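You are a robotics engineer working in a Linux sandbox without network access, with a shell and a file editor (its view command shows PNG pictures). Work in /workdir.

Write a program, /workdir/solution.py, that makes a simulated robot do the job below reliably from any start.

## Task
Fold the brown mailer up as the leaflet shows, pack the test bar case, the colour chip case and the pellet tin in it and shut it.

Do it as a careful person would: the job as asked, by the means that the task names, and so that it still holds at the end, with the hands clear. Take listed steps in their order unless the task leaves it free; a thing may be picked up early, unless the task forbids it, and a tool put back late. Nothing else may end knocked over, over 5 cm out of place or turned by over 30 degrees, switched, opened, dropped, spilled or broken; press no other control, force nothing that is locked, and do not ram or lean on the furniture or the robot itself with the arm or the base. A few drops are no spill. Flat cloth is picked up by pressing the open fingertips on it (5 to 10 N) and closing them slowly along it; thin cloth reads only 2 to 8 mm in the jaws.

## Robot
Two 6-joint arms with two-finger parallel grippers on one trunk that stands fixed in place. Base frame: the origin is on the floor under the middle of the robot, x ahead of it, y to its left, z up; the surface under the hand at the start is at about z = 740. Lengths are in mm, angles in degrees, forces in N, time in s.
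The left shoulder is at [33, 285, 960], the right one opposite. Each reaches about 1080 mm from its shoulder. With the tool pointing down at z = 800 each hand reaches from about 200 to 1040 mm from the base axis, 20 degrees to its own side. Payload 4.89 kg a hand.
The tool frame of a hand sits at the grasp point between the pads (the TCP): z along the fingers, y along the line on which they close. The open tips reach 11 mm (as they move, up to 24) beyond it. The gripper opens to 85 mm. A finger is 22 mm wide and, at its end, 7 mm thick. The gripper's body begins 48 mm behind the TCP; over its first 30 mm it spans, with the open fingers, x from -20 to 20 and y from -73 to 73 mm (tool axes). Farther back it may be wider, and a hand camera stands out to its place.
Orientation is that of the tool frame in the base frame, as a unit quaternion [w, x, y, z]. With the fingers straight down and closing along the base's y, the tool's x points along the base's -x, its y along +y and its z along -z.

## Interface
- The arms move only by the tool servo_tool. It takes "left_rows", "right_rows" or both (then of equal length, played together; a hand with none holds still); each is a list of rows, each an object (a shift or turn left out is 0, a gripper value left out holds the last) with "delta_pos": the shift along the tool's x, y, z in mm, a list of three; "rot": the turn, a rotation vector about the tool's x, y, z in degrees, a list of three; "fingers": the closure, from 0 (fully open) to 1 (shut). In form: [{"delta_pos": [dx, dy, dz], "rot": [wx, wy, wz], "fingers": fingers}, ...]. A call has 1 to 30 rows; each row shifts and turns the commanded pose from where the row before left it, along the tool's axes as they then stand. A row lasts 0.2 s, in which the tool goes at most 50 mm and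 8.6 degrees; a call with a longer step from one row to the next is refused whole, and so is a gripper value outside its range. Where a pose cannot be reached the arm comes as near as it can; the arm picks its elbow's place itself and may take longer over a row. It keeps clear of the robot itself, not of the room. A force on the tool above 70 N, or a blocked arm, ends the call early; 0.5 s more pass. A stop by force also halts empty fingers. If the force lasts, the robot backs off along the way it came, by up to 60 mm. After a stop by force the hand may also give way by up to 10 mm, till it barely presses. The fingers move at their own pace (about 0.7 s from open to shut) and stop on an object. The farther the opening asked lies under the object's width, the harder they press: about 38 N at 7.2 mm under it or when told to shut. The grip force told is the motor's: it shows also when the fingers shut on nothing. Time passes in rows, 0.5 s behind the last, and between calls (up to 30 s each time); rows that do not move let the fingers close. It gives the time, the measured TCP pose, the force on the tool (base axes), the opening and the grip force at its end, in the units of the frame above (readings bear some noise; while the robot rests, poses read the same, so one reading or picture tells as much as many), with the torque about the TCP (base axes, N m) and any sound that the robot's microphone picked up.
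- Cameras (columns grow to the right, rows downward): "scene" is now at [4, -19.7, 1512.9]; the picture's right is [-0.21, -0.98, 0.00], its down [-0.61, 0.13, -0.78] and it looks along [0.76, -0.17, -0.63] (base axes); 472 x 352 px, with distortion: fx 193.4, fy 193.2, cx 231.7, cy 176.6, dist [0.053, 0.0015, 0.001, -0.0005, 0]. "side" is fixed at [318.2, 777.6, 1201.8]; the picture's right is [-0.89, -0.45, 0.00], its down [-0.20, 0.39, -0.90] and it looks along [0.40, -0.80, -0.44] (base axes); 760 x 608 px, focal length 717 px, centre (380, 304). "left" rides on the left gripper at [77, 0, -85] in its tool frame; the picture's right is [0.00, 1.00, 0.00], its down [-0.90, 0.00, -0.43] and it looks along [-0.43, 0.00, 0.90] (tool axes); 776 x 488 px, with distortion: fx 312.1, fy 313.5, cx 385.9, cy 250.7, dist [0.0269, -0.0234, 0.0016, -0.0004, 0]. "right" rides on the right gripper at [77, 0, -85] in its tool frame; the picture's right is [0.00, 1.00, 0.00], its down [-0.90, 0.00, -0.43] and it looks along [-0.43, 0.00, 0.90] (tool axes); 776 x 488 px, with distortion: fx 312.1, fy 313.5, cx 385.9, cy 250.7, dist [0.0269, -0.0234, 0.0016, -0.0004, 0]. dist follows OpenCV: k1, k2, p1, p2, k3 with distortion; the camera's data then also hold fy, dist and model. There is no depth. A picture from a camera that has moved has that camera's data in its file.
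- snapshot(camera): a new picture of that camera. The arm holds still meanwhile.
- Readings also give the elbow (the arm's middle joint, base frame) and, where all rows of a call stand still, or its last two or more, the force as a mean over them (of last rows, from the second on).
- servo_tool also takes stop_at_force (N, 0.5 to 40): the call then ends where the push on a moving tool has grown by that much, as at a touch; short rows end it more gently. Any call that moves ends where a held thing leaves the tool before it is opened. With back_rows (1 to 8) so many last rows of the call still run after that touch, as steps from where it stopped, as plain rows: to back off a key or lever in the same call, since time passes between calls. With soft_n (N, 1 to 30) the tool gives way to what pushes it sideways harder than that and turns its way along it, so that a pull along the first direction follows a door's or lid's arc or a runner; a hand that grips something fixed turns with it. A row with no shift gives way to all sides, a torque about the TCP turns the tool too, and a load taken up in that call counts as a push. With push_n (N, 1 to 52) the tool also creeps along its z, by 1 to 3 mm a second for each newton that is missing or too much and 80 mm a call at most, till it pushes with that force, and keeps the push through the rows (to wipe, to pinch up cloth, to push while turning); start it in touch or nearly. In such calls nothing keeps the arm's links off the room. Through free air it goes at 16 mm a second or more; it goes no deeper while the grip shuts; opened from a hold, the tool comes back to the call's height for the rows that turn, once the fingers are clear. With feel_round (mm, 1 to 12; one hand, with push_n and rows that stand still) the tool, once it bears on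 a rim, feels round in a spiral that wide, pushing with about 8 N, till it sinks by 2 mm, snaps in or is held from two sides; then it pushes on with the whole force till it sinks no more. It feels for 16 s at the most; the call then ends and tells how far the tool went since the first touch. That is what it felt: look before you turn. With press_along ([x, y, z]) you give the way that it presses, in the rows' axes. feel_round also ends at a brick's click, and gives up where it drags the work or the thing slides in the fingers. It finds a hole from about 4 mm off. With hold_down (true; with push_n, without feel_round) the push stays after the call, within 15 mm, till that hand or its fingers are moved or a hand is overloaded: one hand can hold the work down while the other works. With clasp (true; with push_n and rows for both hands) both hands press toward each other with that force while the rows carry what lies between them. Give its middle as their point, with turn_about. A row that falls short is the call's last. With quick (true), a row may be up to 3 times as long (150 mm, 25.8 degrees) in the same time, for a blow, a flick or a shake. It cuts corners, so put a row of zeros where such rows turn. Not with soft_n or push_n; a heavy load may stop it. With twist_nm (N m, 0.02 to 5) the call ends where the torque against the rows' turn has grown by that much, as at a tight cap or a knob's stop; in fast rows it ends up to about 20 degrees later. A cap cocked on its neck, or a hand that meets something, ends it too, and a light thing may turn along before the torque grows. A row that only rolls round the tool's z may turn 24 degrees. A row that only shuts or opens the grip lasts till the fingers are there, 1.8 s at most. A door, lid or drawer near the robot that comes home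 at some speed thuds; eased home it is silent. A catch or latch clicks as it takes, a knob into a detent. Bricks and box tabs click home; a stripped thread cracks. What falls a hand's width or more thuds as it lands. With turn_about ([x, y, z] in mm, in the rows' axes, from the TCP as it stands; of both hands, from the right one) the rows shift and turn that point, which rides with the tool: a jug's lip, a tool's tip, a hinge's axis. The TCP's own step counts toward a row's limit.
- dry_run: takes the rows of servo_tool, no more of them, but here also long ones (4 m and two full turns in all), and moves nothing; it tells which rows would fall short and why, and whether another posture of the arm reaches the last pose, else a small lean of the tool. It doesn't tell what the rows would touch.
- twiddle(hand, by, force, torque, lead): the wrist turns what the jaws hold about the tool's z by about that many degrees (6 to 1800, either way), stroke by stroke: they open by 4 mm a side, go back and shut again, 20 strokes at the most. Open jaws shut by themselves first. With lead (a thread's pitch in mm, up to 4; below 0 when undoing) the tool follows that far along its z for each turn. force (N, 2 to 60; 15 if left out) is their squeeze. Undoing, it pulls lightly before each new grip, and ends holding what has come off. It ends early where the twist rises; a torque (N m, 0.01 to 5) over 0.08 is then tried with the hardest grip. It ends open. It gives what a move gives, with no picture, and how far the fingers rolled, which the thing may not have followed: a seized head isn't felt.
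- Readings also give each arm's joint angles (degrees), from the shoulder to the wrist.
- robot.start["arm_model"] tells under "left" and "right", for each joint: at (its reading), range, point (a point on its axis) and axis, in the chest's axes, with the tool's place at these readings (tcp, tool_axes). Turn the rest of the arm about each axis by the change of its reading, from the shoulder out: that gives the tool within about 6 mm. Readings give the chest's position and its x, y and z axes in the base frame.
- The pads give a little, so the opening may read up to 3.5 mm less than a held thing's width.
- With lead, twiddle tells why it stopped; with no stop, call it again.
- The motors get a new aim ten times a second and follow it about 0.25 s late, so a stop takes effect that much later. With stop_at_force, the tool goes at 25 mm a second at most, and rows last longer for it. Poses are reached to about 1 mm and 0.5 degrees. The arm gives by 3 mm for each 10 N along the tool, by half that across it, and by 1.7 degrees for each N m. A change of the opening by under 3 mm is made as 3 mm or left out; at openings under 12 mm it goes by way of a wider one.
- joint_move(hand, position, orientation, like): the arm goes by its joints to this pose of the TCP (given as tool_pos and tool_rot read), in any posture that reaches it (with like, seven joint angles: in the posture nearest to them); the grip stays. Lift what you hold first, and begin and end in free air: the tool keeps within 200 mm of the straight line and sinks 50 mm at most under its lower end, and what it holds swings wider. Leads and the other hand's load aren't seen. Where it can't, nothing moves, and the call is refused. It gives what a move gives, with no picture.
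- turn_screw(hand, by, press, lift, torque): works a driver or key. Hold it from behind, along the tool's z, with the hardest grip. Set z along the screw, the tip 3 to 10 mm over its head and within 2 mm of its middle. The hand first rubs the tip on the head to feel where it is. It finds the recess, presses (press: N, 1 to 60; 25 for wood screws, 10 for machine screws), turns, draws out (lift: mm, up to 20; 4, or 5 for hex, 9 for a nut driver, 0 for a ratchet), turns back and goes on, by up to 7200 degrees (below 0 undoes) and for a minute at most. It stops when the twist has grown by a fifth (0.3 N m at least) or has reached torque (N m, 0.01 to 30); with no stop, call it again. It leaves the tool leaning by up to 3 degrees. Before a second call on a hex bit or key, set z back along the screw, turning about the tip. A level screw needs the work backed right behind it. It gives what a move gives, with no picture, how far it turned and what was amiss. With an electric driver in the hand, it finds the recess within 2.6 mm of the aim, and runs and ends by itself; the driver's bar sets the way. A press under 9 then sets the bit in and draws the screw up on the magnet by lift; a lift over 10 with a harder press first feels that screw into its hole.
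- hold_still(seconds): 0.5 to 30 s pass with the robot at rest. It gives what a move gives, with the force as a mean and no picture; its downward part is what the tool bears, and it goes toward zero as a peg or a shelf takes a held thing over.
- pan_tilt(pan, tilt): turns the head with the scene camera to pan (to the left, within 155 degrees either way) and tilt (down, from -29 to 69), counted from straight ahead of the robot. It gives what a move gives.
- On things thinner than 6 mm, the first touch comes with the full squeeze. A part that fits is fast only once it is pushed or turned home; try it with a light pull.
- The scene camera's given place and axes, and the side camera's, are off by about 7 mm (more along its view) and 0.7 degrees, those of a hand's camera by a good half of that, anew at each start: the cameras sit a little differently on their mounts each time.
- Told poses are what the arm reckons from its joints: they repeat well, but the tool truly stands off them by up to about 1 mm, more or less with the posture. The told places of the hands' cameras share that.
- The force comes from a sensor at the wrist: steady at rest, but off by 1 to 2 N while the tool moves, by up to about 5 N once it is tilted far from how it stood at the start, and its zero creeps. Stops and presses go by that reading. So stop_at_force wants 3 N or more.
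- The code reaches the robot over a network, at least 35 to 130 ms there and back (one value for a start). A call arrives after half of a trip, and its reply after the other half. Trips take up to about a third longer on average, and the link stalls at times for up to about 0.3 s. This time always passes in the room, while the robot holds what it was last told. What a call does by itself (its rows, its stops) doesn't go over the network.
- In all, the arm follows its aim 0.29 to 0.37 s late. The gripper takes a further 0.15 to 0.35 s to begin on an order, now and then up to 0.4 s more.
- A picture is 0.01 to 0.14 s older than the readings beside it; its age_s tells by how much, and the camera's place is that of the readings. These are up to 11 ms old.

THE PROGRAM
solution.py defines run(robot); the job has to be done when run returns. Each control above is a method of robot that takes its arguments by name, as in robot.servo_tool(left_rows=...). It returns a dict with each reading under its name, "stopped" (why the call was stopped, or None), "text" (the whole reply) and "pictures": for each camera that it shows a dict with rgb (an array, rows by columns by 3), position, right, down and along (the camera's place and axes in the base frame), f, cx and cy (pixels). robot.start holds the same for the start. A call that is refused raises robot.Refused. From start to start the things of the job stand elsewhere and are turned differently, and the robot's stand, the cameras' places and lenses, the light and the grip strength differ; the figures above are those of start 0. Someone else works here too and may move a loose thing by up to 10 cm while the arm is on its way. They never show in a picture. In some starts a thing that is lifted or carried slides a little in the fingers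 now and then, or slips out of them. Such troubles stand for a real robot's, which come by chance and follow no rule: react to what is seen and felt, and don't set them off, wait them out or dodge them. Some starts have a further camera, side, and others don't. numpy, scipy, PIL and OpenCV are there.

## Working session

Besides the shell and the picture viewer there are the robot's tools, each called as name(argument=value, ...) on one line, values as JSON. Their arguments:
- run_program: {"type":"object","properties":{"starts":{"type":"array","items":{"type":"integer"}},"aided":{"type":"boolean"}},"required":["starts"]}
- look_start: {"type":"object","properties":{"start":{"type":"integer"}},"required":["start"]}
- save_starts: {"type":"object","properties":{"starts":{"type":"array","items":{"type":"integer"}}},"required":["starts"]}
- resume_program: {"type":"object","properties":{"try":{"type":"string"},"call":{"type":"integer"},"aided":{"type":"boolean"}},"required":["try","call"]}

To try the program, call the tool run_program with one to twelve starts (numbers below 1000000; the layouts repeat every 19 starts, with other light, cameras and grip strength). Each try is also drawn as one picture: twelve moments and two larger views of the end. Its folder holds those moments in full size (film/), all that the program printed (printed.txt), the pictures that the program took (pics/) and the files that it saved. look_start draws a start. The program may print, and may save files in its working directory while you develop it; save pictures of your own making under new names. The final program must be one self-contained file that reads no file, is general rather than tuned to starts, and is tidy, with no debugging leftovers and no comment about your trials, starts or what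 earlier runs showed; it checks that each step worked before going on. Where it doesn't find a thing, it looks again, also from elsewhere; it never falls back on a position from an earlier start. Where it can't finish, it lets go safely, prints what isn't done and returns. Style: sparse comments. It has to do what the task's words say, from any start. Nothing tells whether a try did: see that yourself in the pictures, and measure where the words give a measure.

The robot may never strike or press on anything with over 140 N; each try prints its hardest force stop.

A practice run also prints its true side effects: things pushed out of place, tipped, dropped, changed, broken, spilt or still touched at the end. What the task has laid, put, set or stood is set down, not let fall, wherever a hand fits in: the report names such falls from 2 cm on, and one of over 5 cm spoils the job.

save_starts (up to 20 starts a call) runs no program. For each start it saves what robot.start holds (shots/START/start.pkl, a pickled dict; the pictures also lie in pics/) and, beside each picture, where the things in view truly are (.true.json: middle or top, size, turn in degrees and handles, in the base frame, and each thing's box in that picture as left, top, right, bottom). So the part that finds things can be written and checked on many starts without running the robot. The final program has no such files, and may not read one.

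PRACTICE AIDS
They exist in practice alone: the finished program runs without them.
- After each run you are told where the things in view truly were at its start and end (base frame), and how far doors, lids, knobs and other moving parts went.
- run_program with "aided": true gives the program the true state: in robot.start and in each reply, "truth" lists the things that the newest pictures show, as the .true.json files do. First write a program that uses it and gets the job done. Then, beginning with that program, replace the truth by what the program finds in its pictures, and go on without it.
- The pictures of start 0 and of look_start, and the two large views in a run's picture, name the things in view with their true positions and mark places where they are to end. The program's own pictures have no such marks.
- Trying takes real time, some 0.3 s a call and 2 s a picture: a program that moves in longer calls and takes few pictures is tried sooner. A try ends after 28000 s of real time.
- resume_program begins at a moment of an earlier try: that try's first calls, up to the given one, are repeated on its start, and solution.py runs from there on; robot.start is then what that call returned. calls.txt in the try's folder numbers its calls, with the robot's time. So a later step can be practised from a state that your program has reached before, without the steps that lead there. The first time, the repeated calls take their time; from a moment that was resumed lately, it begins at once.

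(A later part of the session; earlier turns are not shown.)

```bash
cd /workdir && ls && wc -l dev/*.py && cat dev/job.py
```

```text
B
L
LC
LS
dev
dev_ok036
dev_old
pics
runs
shots
solution.py
start0
tmp
   191 dev/core.py
    73 dev/dbg.py
    21 dev/e1.py
     9 dev/e10.py
    11 dev/e11.py
     6 dev/e12.py
    42 dev/e13.py
    27 dev/e14.py
    19 dev/e2.py
    33 dev/e3.py
    15 dev/e4.py
    23 dev/e5.py
    30 dev/e6.py
    29 dev/e7.py
    18 dev/e8.py
    11 dev/e9.py
   344 dev/fold.py
   218 dev/fold_old1.py
   747 dev/job.py
    49 dev/lib0.py
    92 dev/lib1.py
    26 dev/looks.py
    13 dev/m.py
   120 dev/model.py
   378 dev/see.py
    25 dev/util.py
    27 dev/v.py
    19 dev/x1.py
  2616 total


ARM_BASES = {-1: vec(60, 420), 1: vec(60, -420)}
VIEWS = (230, 0), (240, 1), (140, -1)
# Places on small panels, where a fingertip has the best hold for sliding the blank.
PRESS_SPOTS = [(name, vec(side * u, v, 0)) for side in SIDES for name, u, v in (
    ('base', 200, 0), ('front', 120, -87), ('back', 120, 87), ('back', 113, 186), ('back', 50, 258), ('front', 55, -90))]


def chain(hinge, lengths, angles):
    """End of a row of panels, as (distance out, height), and its slope."""
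    slopes = np.cumsum(angles)
    return vec(hinge, CARD / 2) + sum(n * vec(*cs(s)) for n, s in zip(lengths, slopes)), slopes[-1]


def lid_end(angle, bend):
    """Where the tuck is when the back wall stands at an angle and the lid gives by so much."""
    bend *= min(1, angle / 15)
    return chain(56.5, (63.1, 109.4, 21), (angle, bend, bend * 0.15))


def under_lid(angle, u=64):
    """Way point with one finger of the right hand behind the tuck."""
    (v, z), slope = lid_end(angle, 8)
    c, s = cs(slope)
    behind = 1.3 + 11 * s
    return pad(vec(u, v + behind * s, z - behind * c - 12 * np.clip((130 - slope) / 40, 0, 1)), lean(X, 55), X)


def home(side):
    return tip((side * 270, -50, 210), upright(), 40)


def ears(end):
    return [f'{hand} {end} ear' for hand in HANDS]


class Bench:
    """Looking, holding the mailer down and retrying. Places are (right, toward the lid, up) from the mailer's floor."""

    def __init__(self, robot):
        self.arms, self.eyes = Arms(robot), Eyes(robot)
        self.holder, self.way_out = None, []
        self.worked, self.load = (), None
        self.edge, self.places, self.bias, self.table_view = None, {}, np.zeros(3), None

    @property
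    def state(self):
        return self.eyes.state

    def middle(self):
        return middle_of(self.state)

    def set_frame(self):
        x, y, z, yaw = (self.state[k] for k in ('x', 'y', 'z', 'yaw'))
        if abs(wrap(yaw + 90)) > 12 or x > 730:
            x, y, yaw = min(self.middle()[0] - MIDDLE[1], 700), self.middle()[1], -90
        self.arms.set_frame((x, y, z), yaw)

    def local(self, place):
        return self.arms.axes.T @ (place - self.arms.origin)

    def go(self, side, *way, **options):
        return self.arms.move({hand_of(side): list(way)}, **options)

    def free_sides(self):
        return [side for side in SIDES if not self.holder or side != self.holder[0]]

    def go_home(self, *sides):
        self.arms.move({hand_of(side): [home(side)] for side in sides}, rest=1)
        self.arms.sync(*map(hand_of, sides))

    def views(self, out, camera):
        ways = {}
        for side in self.free_sides():
            way = ways[hand_of(side)] = [watch(vec(side * out, -20, 360), (0, 40, 30), unit((side * camera, -0.2, 0)))]
            if self.arms.at(hand_of(side))[0][2] < 200:
                way.insert(0, home(side))
        self.arms.move(ways, rest=2)
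        self.arms.sync(*ways)
        return [self.eyes.take(hand) for hand in ways]

    def look(self, expected=None):
        """Measures the mailer, from other places too if need be; expected guesses the creases worked since."""
        expected = expected or {crease: self.state[crease] for crease in self.worked}
        if not any(self.eyes.track(self.views(*view), expected) for view in VIEWS[:1 if self.holder else None]):
            raise Trouble('the mailer was not made out')
        self.set_frame()

    def overview(self):
        """A picture from the head, with both hands out of its way."""
        self.let_go()
        R = self.arms.axes.T @ upright(-X)
        self.arms.move({hand_of(side): [home(side)] * bool(self.edge) + [(self.local(vec(450, -side * 410, 1110)), R, OPEN)]
                        for side in SIDES}, rest=1)
        return self.eyes.take('scene')

    def hold(self, side, spot, R, force, gap=0, drag=(0, 0, 0)):
        """Pins the mailer down with one hand, then looks at it with the other."""
        arms, hand = self.arms, hand_of(side)
        if self.holder == (side, spot) and arms.force(hand)[2] > force / 2:
            return
        self.let_go()
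        u, v, z = spot
        self.way_out = [tip((u + side * 12, v, 125), R, gap), tip((side * 215, v - 20, 175), R, gap)]
        self.go(side, home(side), *reversed(self.way_out), tip((u, v, 85), R, gap))
        self.holder = side, spot
        touched = arms.feel(hand, (z - 73) * Z, 6, 5) if z < 20 else False
        if touched or not arms.feel(hand, -30 * Z, 4, 2) or abs(arms.fingertip(hand)[2] - z) > 9:
            raise Trouble('the holding hand did not meet the card where it should')
        arms.press(hand, force, drag)
        self.look()

    def let_go(self):
        if self.holder:
            side, hand = self.holder[0], hand_of(self.holder[0])
            self.holder = None
            self.arms.shift(hand, (115 - self.arms.fingertip(hand)[2]) * Z, step=20, rest=2)
            self.arms.sync(hand)
            self.go(side, *self.way_out, home(side))

    def withdraw(self):
        """Takes the hands out from wherever they are."""
        arms = self.arms
        for side in self.free_sides():
            hand = hand_of(side)
            arms.sync(hand)
            if arms.fingertip(hand)[2] < 190:
                with suppress(Trouble):
                    arms.shift(hand, -70 * arms.at(hand)[1][:, 2], step=10, rest=2)
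                arms.sync(hand)
                with suppress(Trouble):
                    arms.shift(hand, max(0, 250 - arms.fingertip(hand)[2]) * Z, step=20)
            self.go_home(side)
        self.let_go()

    def achieve(self, what, act, *arguments, tries=5):
        """Repeats a step, which tells whether it worked, until it has."""
        self.worked = ()
        for attempt in range(tries):
            try:
                if attempt and self.edge:
                    self.withdraw()
                    self.look()
                if act(*arguments, attempt):
                    return
                print(f'{what}: not yet done')
            except Trouble as trouble:
                print(f'{what}: {trouble}')
        raise Trouble(f'could not {what}')


class Handling(Bench):
    """Finds the things on the table, makes room and lays the blank straight."""

    def survey(self, attempt):
        arms, state = self.arms, self.state
        arms.call('pan_tilt', pan=(0, 10, -10)[attempt % 3], tilt=45)
        picture = self.overview()
        rough = find_blank(picture, state)
        if not rough:
            raise Trouble('the mailer was not seen')
        self.eyes.state = rough
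        self.set_frame()
        self.go_home(*SIDES)
        p, R = self.local(self.middle()), lean(-Y, 10)
        self.go(1, tip(p + 150 * Z, R), tip(p + 25 * Z, R))
        if not arms.feel('right', -50 * Z):
            raise Trouble('the table was not felt')
        rough['z'] += arms.fingertip('right')[2] - CARD - 2
        arms.shift('right', 150 * Z)
        self.set_frame()
        self.eyes.calibrate([picture for view in VIEWS for picture in self.views(*view)])
        self.set_frame()
        seen, _ = fit([picture], rough, {'x': 20, 'y': 20, 'yaw': 10}, (4, 2))
        self.bias = np.clip(vec(self.state['x'] - seen['x'], self.state['y'] - seen['y'], 0), -25, 25)
        self.edge = find_edge(picture, self.state) + self.bias[0]
        self.table_view = picture
        self.note_spots(picture)
        self.views(*VIEWS[0])
        return True

    def note_spots(self, picture):
        spots = find_spots(picture, self.state, grid((self.edge + 240, 0), 225, 590, 4, self.state['z']))
        self.places.update({name: place + self.bias * (picture.camera == 'scene') for name, place in spots.items()})

    def side_for(self, place):
        return 1 if self.local(place)[0] > 0 else -1

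    def close_look(self, name, side, place, size):
        picture = self.eyes.take(hand_of(side))
        return find_thing(picture, self.state, name, grid(place, size, size, 0.9, self.state['z']))

    def guesses(self, name):
        if name in self.places:
            yield self.places[name]
        self.note_spots(self.overview())
        if name in self.places:
            yield self.places[name]
        yield self.middle()
        for y in (-330, 330, -520, 520):
            for ahead in (130, 340):
                yield vec(self.edge + ahead, y, self.state['z'])

    def seek(self, name):
        """Looks for a thing where it was last seen, then elsewhere; leaves a hand above it."""
        for place in self.guesses(name):
            for _ in range(3):
                side, target = self.side_for(place), self.local(place)
                if side * self.arms.at(hand_of(-side))[0][0] > -200:
                    self.go_home(-side)
                eye = self.local(vec(min(place[0] - 20, 730), place[1], place[2] + 345))
                self.go(side, watch(eye, target), rest=2)
                thing = self.close_look(name, side, place, 180)
                if not thing:
                    break
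                near, place = np.linalg.norm(thing.place - place) < 60, thing.place
                if near:
                    self.places[name] = place
                    return thing
        raise Trouble(f'the {name} was not found')

    def inside(self, place):
        u, v, _ = self.local(place)
        return abs(u) < 90 and abs(v) < 56

    def pick(self, name, thing):
        """Grips a thing across its width; gives the side of the hand that has it."""
        arms, width = self.arms, SIZES[name][1]
        side, boxed = self.side_for(thing.place), self.inside(thing.place)
        hand, gap = hand_of(side), width + (12 if boxed else 26)
        camera = rot(Z, -side * 45) @ -Y if boxed else -Y
        if thing.yaw is not None:
            camera = arms.axes.T @ vec(*cs(thing.yaw), 0)
            camera *= -1 if camera[1] > 0 else 1
        back = arms.axes.T @ vec(*ARM_BASES[side] - thing.place[:2], 0)
        stretch = np.linalg.norm(back)
        R = lean(back, np.clip((stretch - 885) / 4, 0, 20), camera)

        def above(height, gap=gap, nearer=0):
            dip = max(abs(R[2]) @ (11, gap / 2, 0) - 3, 0)
            return tip(self.local(thing.place) + (height + dip) * Z + nearer * unit(back), R, gap)
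        self.go(side, above(260, gap, max(stretch - 830, 0)), above(85), rest=2)
        again = self.close_look(name, side, thing.place, 120)
        if not again or np.linalg.norm(again.place - thing.place) > 10:
            raise Trouble(f'the {name} has been moved')
        low = 8 if boxed else 5
        self.go(side, above(75 if boxed else 30))
        if self.go(side, above(low), step=4, stop_at_force=6):
            raise Trouble(f'a finger met something beside the {name}')
        self.go(side, (above(low, width)[0], R, width - 8), rest=5)
        if abs(arms.gap(hand) - width + 1) > 4.5:
            self.go(side, above(low + 4), rest=4)
            raise Trouble(f'the {name} was not gripped squarely')
        self.load = name, side, arms.at(hand)
        return side

    def withdraw(self):
        """First puts back what a hand still holds."""
        if self.load:
            name, side, (p, R) = self.load
            self.load = None
            self.arms.wait(0.5)
            if abs(self.arms.gap(hand_of(side)) - SIZES[name][1]) < 6:
                self.arms.sync(hand_of(side))
                now, held = self.arms.at(hand_of(side))
                self.carry(name, side, [(now * (1, 1, 0) + 100 * Z, held, None), (p + 85 * Z, R, None), (p + 10 * Z, R, None)])
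                self.set_down(side, 10, 10)
                self.places[name] = self.arms.origin + self.arms.axes @ (p * (1, 1, 0))
        super().withdraw()

    def carry(self, name, side, way):
        self.go(side, *way, step=20, laden=True)
        if self.arms.gap(hand_of(side)) < SIZES[name][1] - 6:
            raise Trouble(f'the {name} slipped out')

    def set_down(self, side, depth, spread):
        """Lowers what the hand holds until it stands, and lets go."""
        arms, hand = self.arms, hand_of(side)
        arms.feel(hand, -(depth + 6) * Z, 3, 2, laden=True)
        self.load = None
        arms.shift(hand, 0 * Z, arms.gap(hand) + spread, rest=4)
        arms.shift(hand, 40 * Z, step=10)

    def route(self, x):
        """Places and turns of the blank's middle on its way to lying straight with its floor at x."""
        start, yaw = self.middle(), self.state['yaw']
        goal = vec(x + MIDDLE[1], 0, start[2])
        steps = max(2, int(np.linalg.norm(goal - start) / 15))
        return ([(place, yaw) for place in np.linspace(start, goal, steps)]
                + [(goal, yaw + turn) for turn in span(0, wrap(-90 - yaw), 4)])

    def stations(self):
        """Where the floor has to lie to raise the front wall off the table, and where the lid is within reach."""
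        far = max(545, self.edge + 147)
        return far, min(far, 630)

    def room(self, place):
        """How far a place is from all that the blank will cover."""
        far, near = self.stations()
        poses = self.route(far) + [(vec(near + MIDDLE[1], 0, place[2]), -90)]
        outline = np.concatenate([marks[:, :2] for marks in MARKS.values()]) - MIDDLE[:2]
        return min(np.linalg.norm(outline - ((place - middle) @ rot(Z, yaw))[:2], axis=1).min() for middle, yaw in poses)

    def in_the_way(self, name, place, margin):
        stretch = np.linalg.norm(place[:2] - ARM_BASES[self.side_for(place)])
        return self.room(place) < np.hypot(*SIZES[name][:2]) / 2 + margin or stretch > 930 - margin

    def parking(self, name, place):
        side, view = self.side_for(place), self.table_view
        spots = grid((self.edge + 210, -side * 400), 131, 121, 20, place[2]).reshape(-1, 3)
        for spot in sorted(spots, key=lambda spot: np.linalg.norm(spot - place)):
            patch = grid(spot - self.bias, 70, 70, 10, spot[2])
            empty = (sample(view.table, view.project(patch, self.state)) > 0.5) | (np.linalg.norm(patch - place, axis=-1) < 70)
            apart = all(np.linalg.norm(spot - other) > 140 for key, other in self.places.items() if key != name)
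            if apart and empty.mean() > 0.9 and not self.in_the_way(name, spot, 90):
                return spot
        raise Trouble(f'no free place for the {name}')

    def put_aside(self, name, attempt):
        thing = self.seek(name)
< truncated lines 366-489 >
... self.hold_floor(-1)
        self.worked = ['back', 'lid']
        out = unit((0.33, 0.95, 0))
        R = lean(out, 6, np.cross(out, Z))

        def edge(depth, angle=0):
            (v, z), _ = chain(56.5, (63.1, 97.5 - depth), (angle, min(0.75 * angle, 11)))
            return pad(vec(104, v, z0 + z - CARD / 2), R, out)
        if self.state['back'] < 9:
            self.go(1, home(1), pad(vec(160, 230, 150), R, out))
            z0 = self.floor_at(1, vec(106, 226, 0), R, out)
            depth = self.preload(1, edge, out, 8 + attempt / 2)
            self.go(1, *(edge(depth - min(a / 20, 1), a) for a in span(1, 48, 3.5)), step=12, rest=10)
            self.go(1, *(edge((depth - 1) * a / 48, a) for a in span(44, 22, 4)), edge(-15, 20), step=12)
            self.arms.shift('right', vec(90, 0, 70))
            self.look({'back': 14, 'lid': 0})
        if self.state['back'] >= 9:
            self.push_lid(78, 26)
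            self.look({'back': 38, 'lid': 0})
        return self.state['back'] > 28

    def back_wall(self, attempt):
        self.hold(-1, (-178, 0, CARD), lean(-X, 30, -X), 50, OPEN)
        self.worked = ['back', 'lid', *ears('back')]

        def wall(angle):
            c, s = cs(angle)
            normal, late = vec(0, s, -c), np.clip((angle - 95) / 45, 0, 1)
            R = lean(vec(*cs(35 + 20 * late), 0), 65 - 32 * late, vec(*cs(20 * late - 55), 0))
            off = 1.3 + abs(normal @ R) @ (11, 5, 0)
            return tip(vec(72 - 10 * late, 56.5 + 50 * c, 1.3 + 50 * s) + normal * off, R)
        if self.state['back'] < 58:
            self.push_lid(134, 58)
        else:
            self.go(1, home(1))
        p, R, _ = wall(50)
        self.go(1, *((p + d, R, 0) for d in ((170, 40, 90), (110, 30, 10), (30, 20, 0))))
        self.go(1, *(wall(a) for a in [*span(55, 150, 6), *span(152, 161, 2)]), step=20)
        self.arms.wait(9)
        self.go(1, *(wall(a) for a in span(150, 70, 8)), (p + (110, 0, 20), R, 0), (p + (200, 0, 100), R, 0))
        self.look({'back': 87, 'lid': 0, **dict.fromkeys(ears('back'), -30)})
        return self.state['back'] > 78

    def lean_back(self, limit, attempt):
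        """Pushes the lid back if it leans over the box, into the way of the hands and the side walls."""
        slope = lambda: self.state['back'] + self.state['lid']
        if slope() > limit and not self.holder:
            self.hold_floor(-1)
        self.worked = ['back', 'lid']
        side = self.free_sides()[-1]

        def at(angle, u=60):
            (v, z), _ = chain(56.5, (63.1, 150), (self.state['back'], angle - self.state['back']))
            return tip(vec(side * u, v, z) + 12 * vec(0, *cs(angle + 90)), lean(side * X, 60))
        for beyond in (12, 18, 24, 30):
            if slope() > limit:
                way = [at(slope() + 10, 180), *(at(a) for a in span(slope() + 10, limit - beyond, 4))]
                self.go(side, home(side), *way, rest=10)
                self.go(side, *reversed(way))
                self.look()
        return slope() <= limit

    def fold_ears(self, side, attempt):
        names = [f'{hand_of(side)} {end} ear' for end in ('front', 'back')]
        self.hold_floor(-side)
        self.worked = names
        R = lean(side * X, 50)

        def at(end, angle, out=0, up=0):
            c, s = cs(angle)
            off = 1.3 + 4.5 * abs(s) + 10 * abs(c)
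            return tip((side * (95 + 37 * c + off * s + out), end * (58 - 37 * s + off * c), 15 + up), R)
        self.go(side, home(side))
        for end, name in zip((-1, 1), names):
            if self.state[name] < 70:
                self.go(side, *(tip((side * u, end * v, z), R) for u, v, z in ((205, 135, 80), (128, 135, 15), (128, 80, 15))),
                        *(at(end, a) for a in span(0, 149, 10)))
                self.arms.wait(6)
                self.go(side, *(at(end, a) for a in span(135, 85, 12)), at(end, 85, 40, 20), at(end, 85, 110, 70))
        self.look(dict.fromkeys(names, 87))
        return min(self.state[name] for name in names) > 65

    def side_panels(self, side):
        return [f'{hand_of(side)} {name}' for name in ('wall', 'top', 'inner')]

    def side_wall(self, side, attempt):
        self.hold_floor(-side)
        self.worked = names = self.side_panels(side)
        out, R = side * X, lean(side * X, 40)

        def edge(depth, slope=0):
            (r, z), _ = chain(161.3, (6.9, 61.8 - depth), (slope / 2, slope / 2))
            R = lean(out, 4 + max(slope - 12, 0) / 2) @ upright().T @ rot(out, np.clip(2.5 * (slope - 2), 0, 22)) @ upright()
            return pad(vec(side * r, 0, z - CARD / 2 + z0), R, out)

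        def under(angle, length=46):
            p, slope = chain(98.3, (63, 6.9, length), (angle, min(8, angle), min(15 + angle, 32)))
            c, s = cs(slope)
            return pad(vec(side * (p[0] + 2 * s), 0, p[1] - 2 * c), R, out)
        self.go(side, home(side))
        if sum(self.state[name] for name in names) < 15:
            z0 = self.floor_at(side, vec(side * 238, 0, 0), lean(out, 4), out)
            depth = self.preload(side, edge, out, 8 + attempt)
            self.go(side, *(edge(depth, slope) for slope in span(2, 55, 3)), rest=3)
            p, lifted, gap = edge(depth, 55)
            self.go(side, (p + 25 * out, lifted, gap), (p + 70 * out + 10 * Z, lifted, gap), step=10)
        self.go(side, pad(vec(side * 255, 0, 40), R, out), pad(vec(side * 240, 0, 7), R, out))
        self.get_under(side, pad(vec(side * 221, 0, 7), R, out), under(1))
        self.go(side, *(under(a) for a in span(4, 92, 7)), step=20, rest=10)
        self.go(side, *(under(a) for a in span(85, 25, 8)), under(20, 100))
        self.look(dict(zip(names, (48, 4, 26))))
        return self.state[names[0]] > 30

    def inner_wall(self, side, attempt):
        self.hold_floor(-side)
        self.worked = names = self.side_panels(side)
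        arms, hand, out = self.arms, hand_of(side), side * X

        def at(p, tilt, gap):
            return pad(vec(side * p[0], 0, p[1]), lean(out, tilt), -out, gap)

        def rising(angle, length):
            p, slope = chain(98.3, (63, 6.9, length), (angle, 4, 28))
            c, s = cs(slope)
            return at(p + 9 * vec(s, -c), np.interp(angle, (25, 90), (50, 28)), 20)

        def rolling(slope):
            top = np.clip(slope - 35, 0, 92)
            p, _ = chain(98.3, (63, 6.9, np.interp(slope, (118, 150), (10, 46))), (90, top, slope - top))
            p = p + (1.3 + 7 * np.clip((65 - slope) / 50, 0, 1)) * vec(*cs(slope))
            tilt = min(25, (180 - slope) * 0.45)
            return at(p, tilt, max((101 - p[0]) / cs(tilt)[0], np.interp(slope, (140, 160), (30, 0))))
        arms.clicks = 0
        self.go(side, home(side))
        if not self.rolled(names):
            self.go(side, rising(20, 110), rising(20, 70), rising(25, 40))
            self.go(side, *(rising(a, np.interp(a, (25, 80), (40, 10))) for a in span(30, 90, 7)), step=15, rest=2)
            self.go(side, *(rolling(slope) for slope in span(40, 150, 6)), step=5, rest=2)
            # The tabs drag on the floor from here on, so the finger slides up the wall as it pushes.
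            self.go(side, *(at((u, z), tilt, 101 - u) for u, z, tilt in (
                (73, 22, 9), (77, 23, 6), (81, 24.5, 4), (85, 26, 2), (88, 27, 1), (90, 28, 0))), step=1.5, rest=2)
            p, R, _ = at((90.1, 28), 0, 11)
            self.go(side, (p, R, 7), rest=4)
            self.go(side, (p - 8 * Z, R, 7), step=2, rest=4)
            self.go(side, (p - 8 * Z, R, 34), rest=3)
            arms.shift(hand, 85 * Z)
        for v, z in ((0, 53), (-28, 51), (28, 51)):
            if v == 0 or arms.clicks < 2:
                R = lean(-Y, 0.4 * max(v, 0))
                self.go(side, *(tip((side * 94.5, v, height), R) for height in (110, 76)))
                self.go(side, tip((side * 94.5, v, z), R), step=3, rest=4)
                arms.shift(hand, 55 * Z)
        self.go(side, tip((side * 150, -20, 150), upright()))
        self.look(dict.fromkeys(names, 90))
        return self.rolled(names)

    def rolled(self, names):
        return self.state[names[0]] > 80 and sum(self.state[name] for name in names) > 245

    def stowed(self, name, thing):
        """Whether a thing lies clear of the wings and the tuck, and a case at its own end."""
        length, width, _ = SIZES[name]
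        u, v, _ = self.local(thing.place)
        c, s = abs(vec(*cs(thing.yaw - self.state['yaw']))) if name != TIN else (0, 1)
        across, along = (length * c + width * s) / 2, (length * s + width * c) / 2
        at_its_end = {BAR: u + across < -31, CHIPS: u - across > 25, TIN: True}[name]
        return thing.sure and at_its_end and abs(u) + across < 84 and -53 < v - along and v + along < 58

    def pack(self, name, attempt):
        self.let_go()
        if not attempt:
            self.look()
        arms, width, end = self.arms, SIZES[name][1], {BAR: -1, CHIPS: 1, TIN: 0}[name]
        thing = self.seek(name)
        if self.stowed(name, thing):
            return True
        floor = 0 if self.inside(thing.place) else CARD
        side = self.pick(name, thing)
        hand = hand_of(side)
        p, held = arms.at(hand)
        R = upright(-Y if end else rot(Z, -side * 45) @ -Y)
        goal = vec(end * 20 if end else -3, 3 if end else 0, p[2] + floor)
        if floor:
            beside = vec(side * 200, -10, p[2])
            self.carry(name, side, [(p + 24 * Z, held, None), (beside + 24 * Z, R, None), (beside + 85 * Z, R, None)])
        else:
            self.carry(name, side, [(p + 26 * Z, held, None)])
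        self.carry(name, side, [(goal + (82 if floor else 26) * Z, R, None)])
        self.places[name] = arms.origin + arms.axes @ (goal * (1, 1, 0))
        self.go(side, (goal + 9 * Z, R, None), step=5, stop_at_force=5, laden=True)
        if arms.at(hand)[0][2] > goal[2] + 11:
            raise Trouble(f'the {name} met something on its way down')
        self.set_down(side, 9, 8 if end else 7)
        if end:
            start, stop = end * (-width / 2), end * (79 - width - 12.5)
            self.go(side, tip((start, 3, 42), R), rest=3)
            self.go(side, tip((start, 3, 8), R), tip((stop, 3, 8), R), step=8, rest=2)
            self.go(side, tip((stop - end * 15, 3, 10), R))
        arms.shift(hand, (255 - arms.fingertip(hand)[2]) * Z)
        return self.stowed(name, self.seek(name))

    def hold_wall(self, side):
        self.hold(side, (side * 102, -15, 63), lean(side * X, 25, side * X), 40)

    def bend_tuck(self, attempt):
        self.hold_wall(-1)
        self.worked = ['tuck', 'lid']

        def at(roll, gap=17, u=62):
            R = lean(X, 72, -X) @ rot(Z, -roll)
            across = R[:, 1] * np.sign(R[:, 1] @ vec(0, *cs(roll)))
            edge = vec(u, 59.5 - 9 * max(0, -cs(roll)[0]), 162 + (u - 62) * 0.32)
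            return tip(edge + 11 * R[:, 0] + across * (gap / 2 if gap < 20 else 0), R, gap)
        self.go(1, home(1), at(0, 70, 220), at(0, 70))
        self.go(1, at(0, 40), at(10), at(20), step=3, rest=3)
        self.go(1, *(at(a) for a in span(25, 98, 6)))
        self.arms.wait(6)
        self.go(1, *(at(a) for a in span(92, 60, 8)), at(60, 40), rest=3)
        self.go(1, at(60, 40, 220))
        self.look({'tuck': 52, 'lid': 0})
        return self.state['tuck'] > 35

    def bend_wing(self, side, attempt):
        name = hand_of(side) + ' wing'
        self.hold_wall(-side)
        self.worked = [name]
        R = lean(side * X, 65)

        def at(angle, out=0, up=0):
            c, s = cs(angle)
            off = 1.3 + 4.5 * abs(s) + 10 * abs(c)
            return tip((side * (87 + 35 * c + off * s + out), 60 - 35 * s + off * c, 104 + up), R)
        self.go(side, home(side), at(-35, 90, 20), at(-35), *(at(a) for a in span(-20, 152, 10)))
        self.arms.wait(6)
        self.go(side, *(at(a) for a in span(140, 85, 12)), at(85, 110, 30))
        self.look({name: 89})
        return self.state[name] > 78

    def shut(self, attempt):
        self.hold_wall(-1)
        self.worked = ['lid', 'tuck']
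        arms = self.arms

        def at(lid, tuck, away=0):
            (c, s), (ct, st) = cs(lid), cs(lid + tuck)
            off = 1.3 + away + 6 * np.clip((110 - lid - tuck) / 50, 0, 1)
            p = vec(0, 57 - 109.4 * s - 39 * st + off * ct, 64.4 + 109.4 * c + 39 * ct + off * st)
            return pad(p, lean(-Y, 25, X), -Y, 50)
        lid, tuck = self.state['lid'], self.state['tuck']
        p, R, gap = at(lid, tuck, 25)
        self.go(1, home(1), (p + (200, -30, 30), R, gap), (p + 30 * Z, R, gap), (p, R, gap))
        way = [(0, 55), (10, 70), (20, 84), (30, 96), (38, 105), (44, 112), (50, 116), (55, 118), (60, 118), (64, 116)]
        self.go(1, at(lid, tuck), *(at(*w) for w in way if w[0] > lid), step=6, rest=2)
        zero = arms.force('right')[2]
        for v, z, tilt in ((-3, 84, 14), (-8, 76, 5), (-12, 68, 0), (-15, 59, -4)):
            self.go(1, pad(vec(0, v, z), lean(-Y, tilt, X), Y, 50), step=3, turn=4, rest=2)
            if arms.force('right')[2] - zero > 11 and z > 60:
                raise Trouble('the lid met something')
        arms.wait(10)
        arms.shift('right', 60 * Z, step=5)
        self.let_go()
        self.look({'lid': 90, 'tuck': 89})
        return self.state['lid'] > 85


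def steps(job):
    yield 'find the mailer', job.survey
    for name in sorted(SIZES, key=lambda name: -abs(job.places.get(name, Z)[1])):
        yield f'make room beside the {name}', job.put_aside, name
    far, near = job.stations()
    yield 'lay the mailer straight', job.lay_straight, far
    yield 'raise the front wall', job.front_wall
    if near < far:
        yield 'draw the mailer nearer', job.lay_straight, near
    yield 'lift the lid off the table', job.lift_lid
    yield 'raise the back wall', job.back_wall
    yield 'lean the lid back from the floor', job.lean_back, 93
    for side in (1, -1):
        yield f'fold the {hand_of(side)} ears in', job.fold_ears, side
    yield 'lean the lid back from the side walls', job.lean_back, 88
    for side in (-1, 1):
        yield f'raise the {hand_of(side)} wall', job.side_wall, side
    for side in (1, -1):
        yield f'lock the {hand_of(side)} inner wall', job.inner_wall, side
        yield f'lean the lid back from the {hand_of(side)} wall', job.lean_back, 91
    for name in SIZES:
        yield f'pack the {name}', job.pack, name
    yield 'bend the left wing', job.bend_wing, -1
    yield 'bend the tuck', job.bend_tuck
    yield 'bend the right wing', job.bend_wing, 1
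    yield 'shut the lid', job.shut


def run(robot):
    job = Folding(robot)
    try:
        for step in steps(job):
            job.achieve(*step)
        print('The mailer is folded, packed and shut.')
    except (Trouble, robot.Refused) as trouble:
        print(f'Not done: {trouble}; the steps after it are left undone too.')
        with suppress(Trouble, robot.Refused):
            job.withdraw()
```

```bash
cd /workdir && cat dev/core.py
```

```text
import re
from collections import namedtuple
from contextlib import suppress

import numpy as np
import cv2
from scipy.spatial.transform import Rotation

X, Y, Z = np.eye(3)
HANDS, SIDES = ('left', 'right'), (-1, 1)
CARD = 2.6
OPEN = 85.0


def vec(*v):
    return np.array(v, float)


def unit(v):
    v = np.asarray(v, float)
    return v / np.linalg.norm(v)


def rot(axis, deg):
    return cv2.Rodrigues(unit(axis) * np.radians(deg))[0]


def cs(deg):
    return np.cos(np.radians(deg)), np.sin(np.radians(deg))


def wrap(deg, period=360):
    return (deg + period / 2) % period - period / 2


def hand_of(side):
    return 'right' if side > 0 else 'left'


def span(a, b, step):
    return np.linspace(a, b, int(np.ceil(abs(b - a) / step)) + 1)


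def upright(camera=-Y):
    """Tool pointing down, with its camera toward the given side."""
    x = unit(camera)
    return np.c_[x, np.cross(-Z, x), -Z]


def lean(toward, deg, camera=-Y):
    return rot(np.cross(Z, toward), deg) @ upright(camera)


def reach(gap):
    """How far the fingertips stand beyond the TCP at an opening."""
    return np.sqrt(57.5 ** 2 - (gap / 2 - 5.7) ** 2) - 32.9


def tip(p, R, gap=0.0):
    """Way point with the middle between the fingertips at p."""
    return np.asarray(p, float) - R[:, 2] * reach(gap), R, gap


def pad(p, R, side, gap=OPEN):
    """Way point with the inner tip edge of the finger on the given side at p."""
    return tip(p - R[:, 1] * np.sign(R[:, 1] @ side) * gap / 2, R, gap)


def watch(eye, target, camera=-Y):
    """Way point from which the hand's camera, standing at eye, sees the target clear of the fingers."""
    back = unit(np.subtract(eye, target))
    R = lean(back * (1, 1, 0), np.degrees(np.arccos(back[2])), camera) @ rot(Y, 12)
    return eye - R @ (77, 0, -85), R, OPEN


class Trouble(Exception):
    pass


class Arms:
    """Moves both hands through way points given in a frame that lies on the table."""

    def __init__(self, robot):
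        self.robot, self.last, self.aim = robot, robot.start, {}
        self.origin, self.axes = np.zeros(3), np.eye(3)
        self.clicks = 0
        self.sync(*HANDS)

    def call(self, tool, **arguments):
        self.last = getattr(self.robot, tool)(**arguments)
        self.clicks += str(self.last.get('heard')).count('click')
        return self.last

    def wait(self, seconds):
        self.call('hold_still', seconds=seconds)

    def set_frame(self, origin, yaw):
        self.origin, self.axes = vec(*origin), rot(Z, yaw)

    def measured(self, hand):
        w, x, y, z = self.last[hand + '_tool_rot']
        return vec(*self.last[hand + '_tool_pos']), Rotation.from_quat([x, y, z, w]).as_matrix()

    def sync(self, *hands):
        for hand in hands:
            self.aim[hand] = self.measured(hand)

    def local(self, pose):
        return self.axes.T @ (pose[0] - self.origin), self.axes.T @ pose[1]

    def at(self, hand):
        return self.local(self.aim[hand])

    def fingertip(self, hand):
        p, R = self.local(self.measured(hand))
        return p + R[:, 2] * reach(self.gap(hand))

    def force(self, hand):
        return self.axes.T @ vec(*self.last.get(hand + '_mean force', self.last[hand + '_ft_force']))

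    def gap(self, hand):
        return self.last[hand + '_opening']

    def plan(self, ways, step, turn):
        """Cuts way points into rows; each comes with its end pose and the number of its way point."""
        plan, now = [], {h: self.aim[h] for h in ways}
        for i in range(max(map(len, ways.values()))):
            legs = {}
            for hand, way in ways.items():
                p, R, gap = way[min(i, len(way) - 1)]
                spin = Rotation.from_matrix(now[hand][1].T @ self.axes @ R).as_rotvec(degrees=True)
                legs[hand] = self.origin + self.axes @ p - now[hand][0], spin, gap
            n = max(max(np.linalg.norm(d) / step, np.linalg.norm(s) / turn) for d, s, _ in legs.values())
            n = max(1, int(np.ceil(n - 1e-6)))
            for _ in range(n):
                rows = {}
                for hand, (shift, spin, gap) in legs.items():
                    p, R = now[hand]
                    rows[hand] = {'delta_pos': (R.T @ shift / n).tolist(), 'rot': (spin / n).tolist()}
                    if gap is not None:
                        rows[hand]['fingers'] = float(np.clip(1 - gap / OPEN, 0, 1))
                    now[hand] = p + shift / n, R @ Rotation.from_rotvec(spin / n, degrees=True).as_matrix()
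                plan.append((rows, dict(now), i))
        return plan

    def move(self, ways, step=40.0, turn=8.0, rest=0, laden=False, **options):
        """Plays lists of (position, axes, opening) per hand together; tells whether a touch ended it."""
        for _ in range(8):
            plan = self.plan(ways, step, turn)
            plan += [({h: {} for h in ways}, *plan[-1][1:])] * rest
            for i in range(0, len(plan), 30):
                part = plan[i:i + 30]
                why = self.call('servo_tool', **{h + '_rows': [p[0][h] for p in part] for h in ways}, **options)['stopped']
                if why:
                    break
                self.aim.update(part[-1][1])
            else:
                if any(np.linalg.norm(self.aim[h][0] - self.measured(h)[0]) > 30 for h in ways):
                    self.sync(*ways)
                    raise Trouble('a pose was out of reach')
                return False
            self.sync(*ways)
            if 'as was asked' in why:
                return True
            if laden or 'left the tool' not in why:
                raise Trouble(why)
            # Card that touches both fingers counts as held, and its leaving them is no mishap.
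            row = re.search(r'row (\d+)', why)
            k = part[min(int(row[1]), len(part)) - 1 if row else 0][2]
            ways = {h: way[min(k, len(way) - 1):] for h, way in ways.items()}
        raise Trouble('the move was stopped again and again')

    def shift(self, hand, by, gap=None, **options):
        p, R = self.at(hand)
        return self.move({hand: [(p + by, R, gap)]}, **options)

    def feel(self, hand, by, force=3, step=1.0, **options):
        """Moves until the hand touches something; tells whether it did."""
        return self.shift(hand, by, step=step, stop_at_force=force, **options)

    def press(self, hand, force, drag=(0, 0, 0)):
        """Bears down and keeps doing so; drag leans the fingertip against a push to come."""
        R = self.aim[hand][1]
        rows = [{}] * 6 + [{'delta_pos': (R.T @ self.axes @ vec(*drag) / 2).tolist()}] * 2 + [{}] * 2
        for _ in range(4):
            self.call('servo_tool', **{hand + '_rows': rows}, push_n=force, hold_down=True,
                      press_along=(R.T @ -Z).tolist())
            self.sync(hand)
            if not self.last['stopped'] and self.force(hand)[2] > 0.7 * force:
                return
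        raise Trouble('the hand could not bear down')
```

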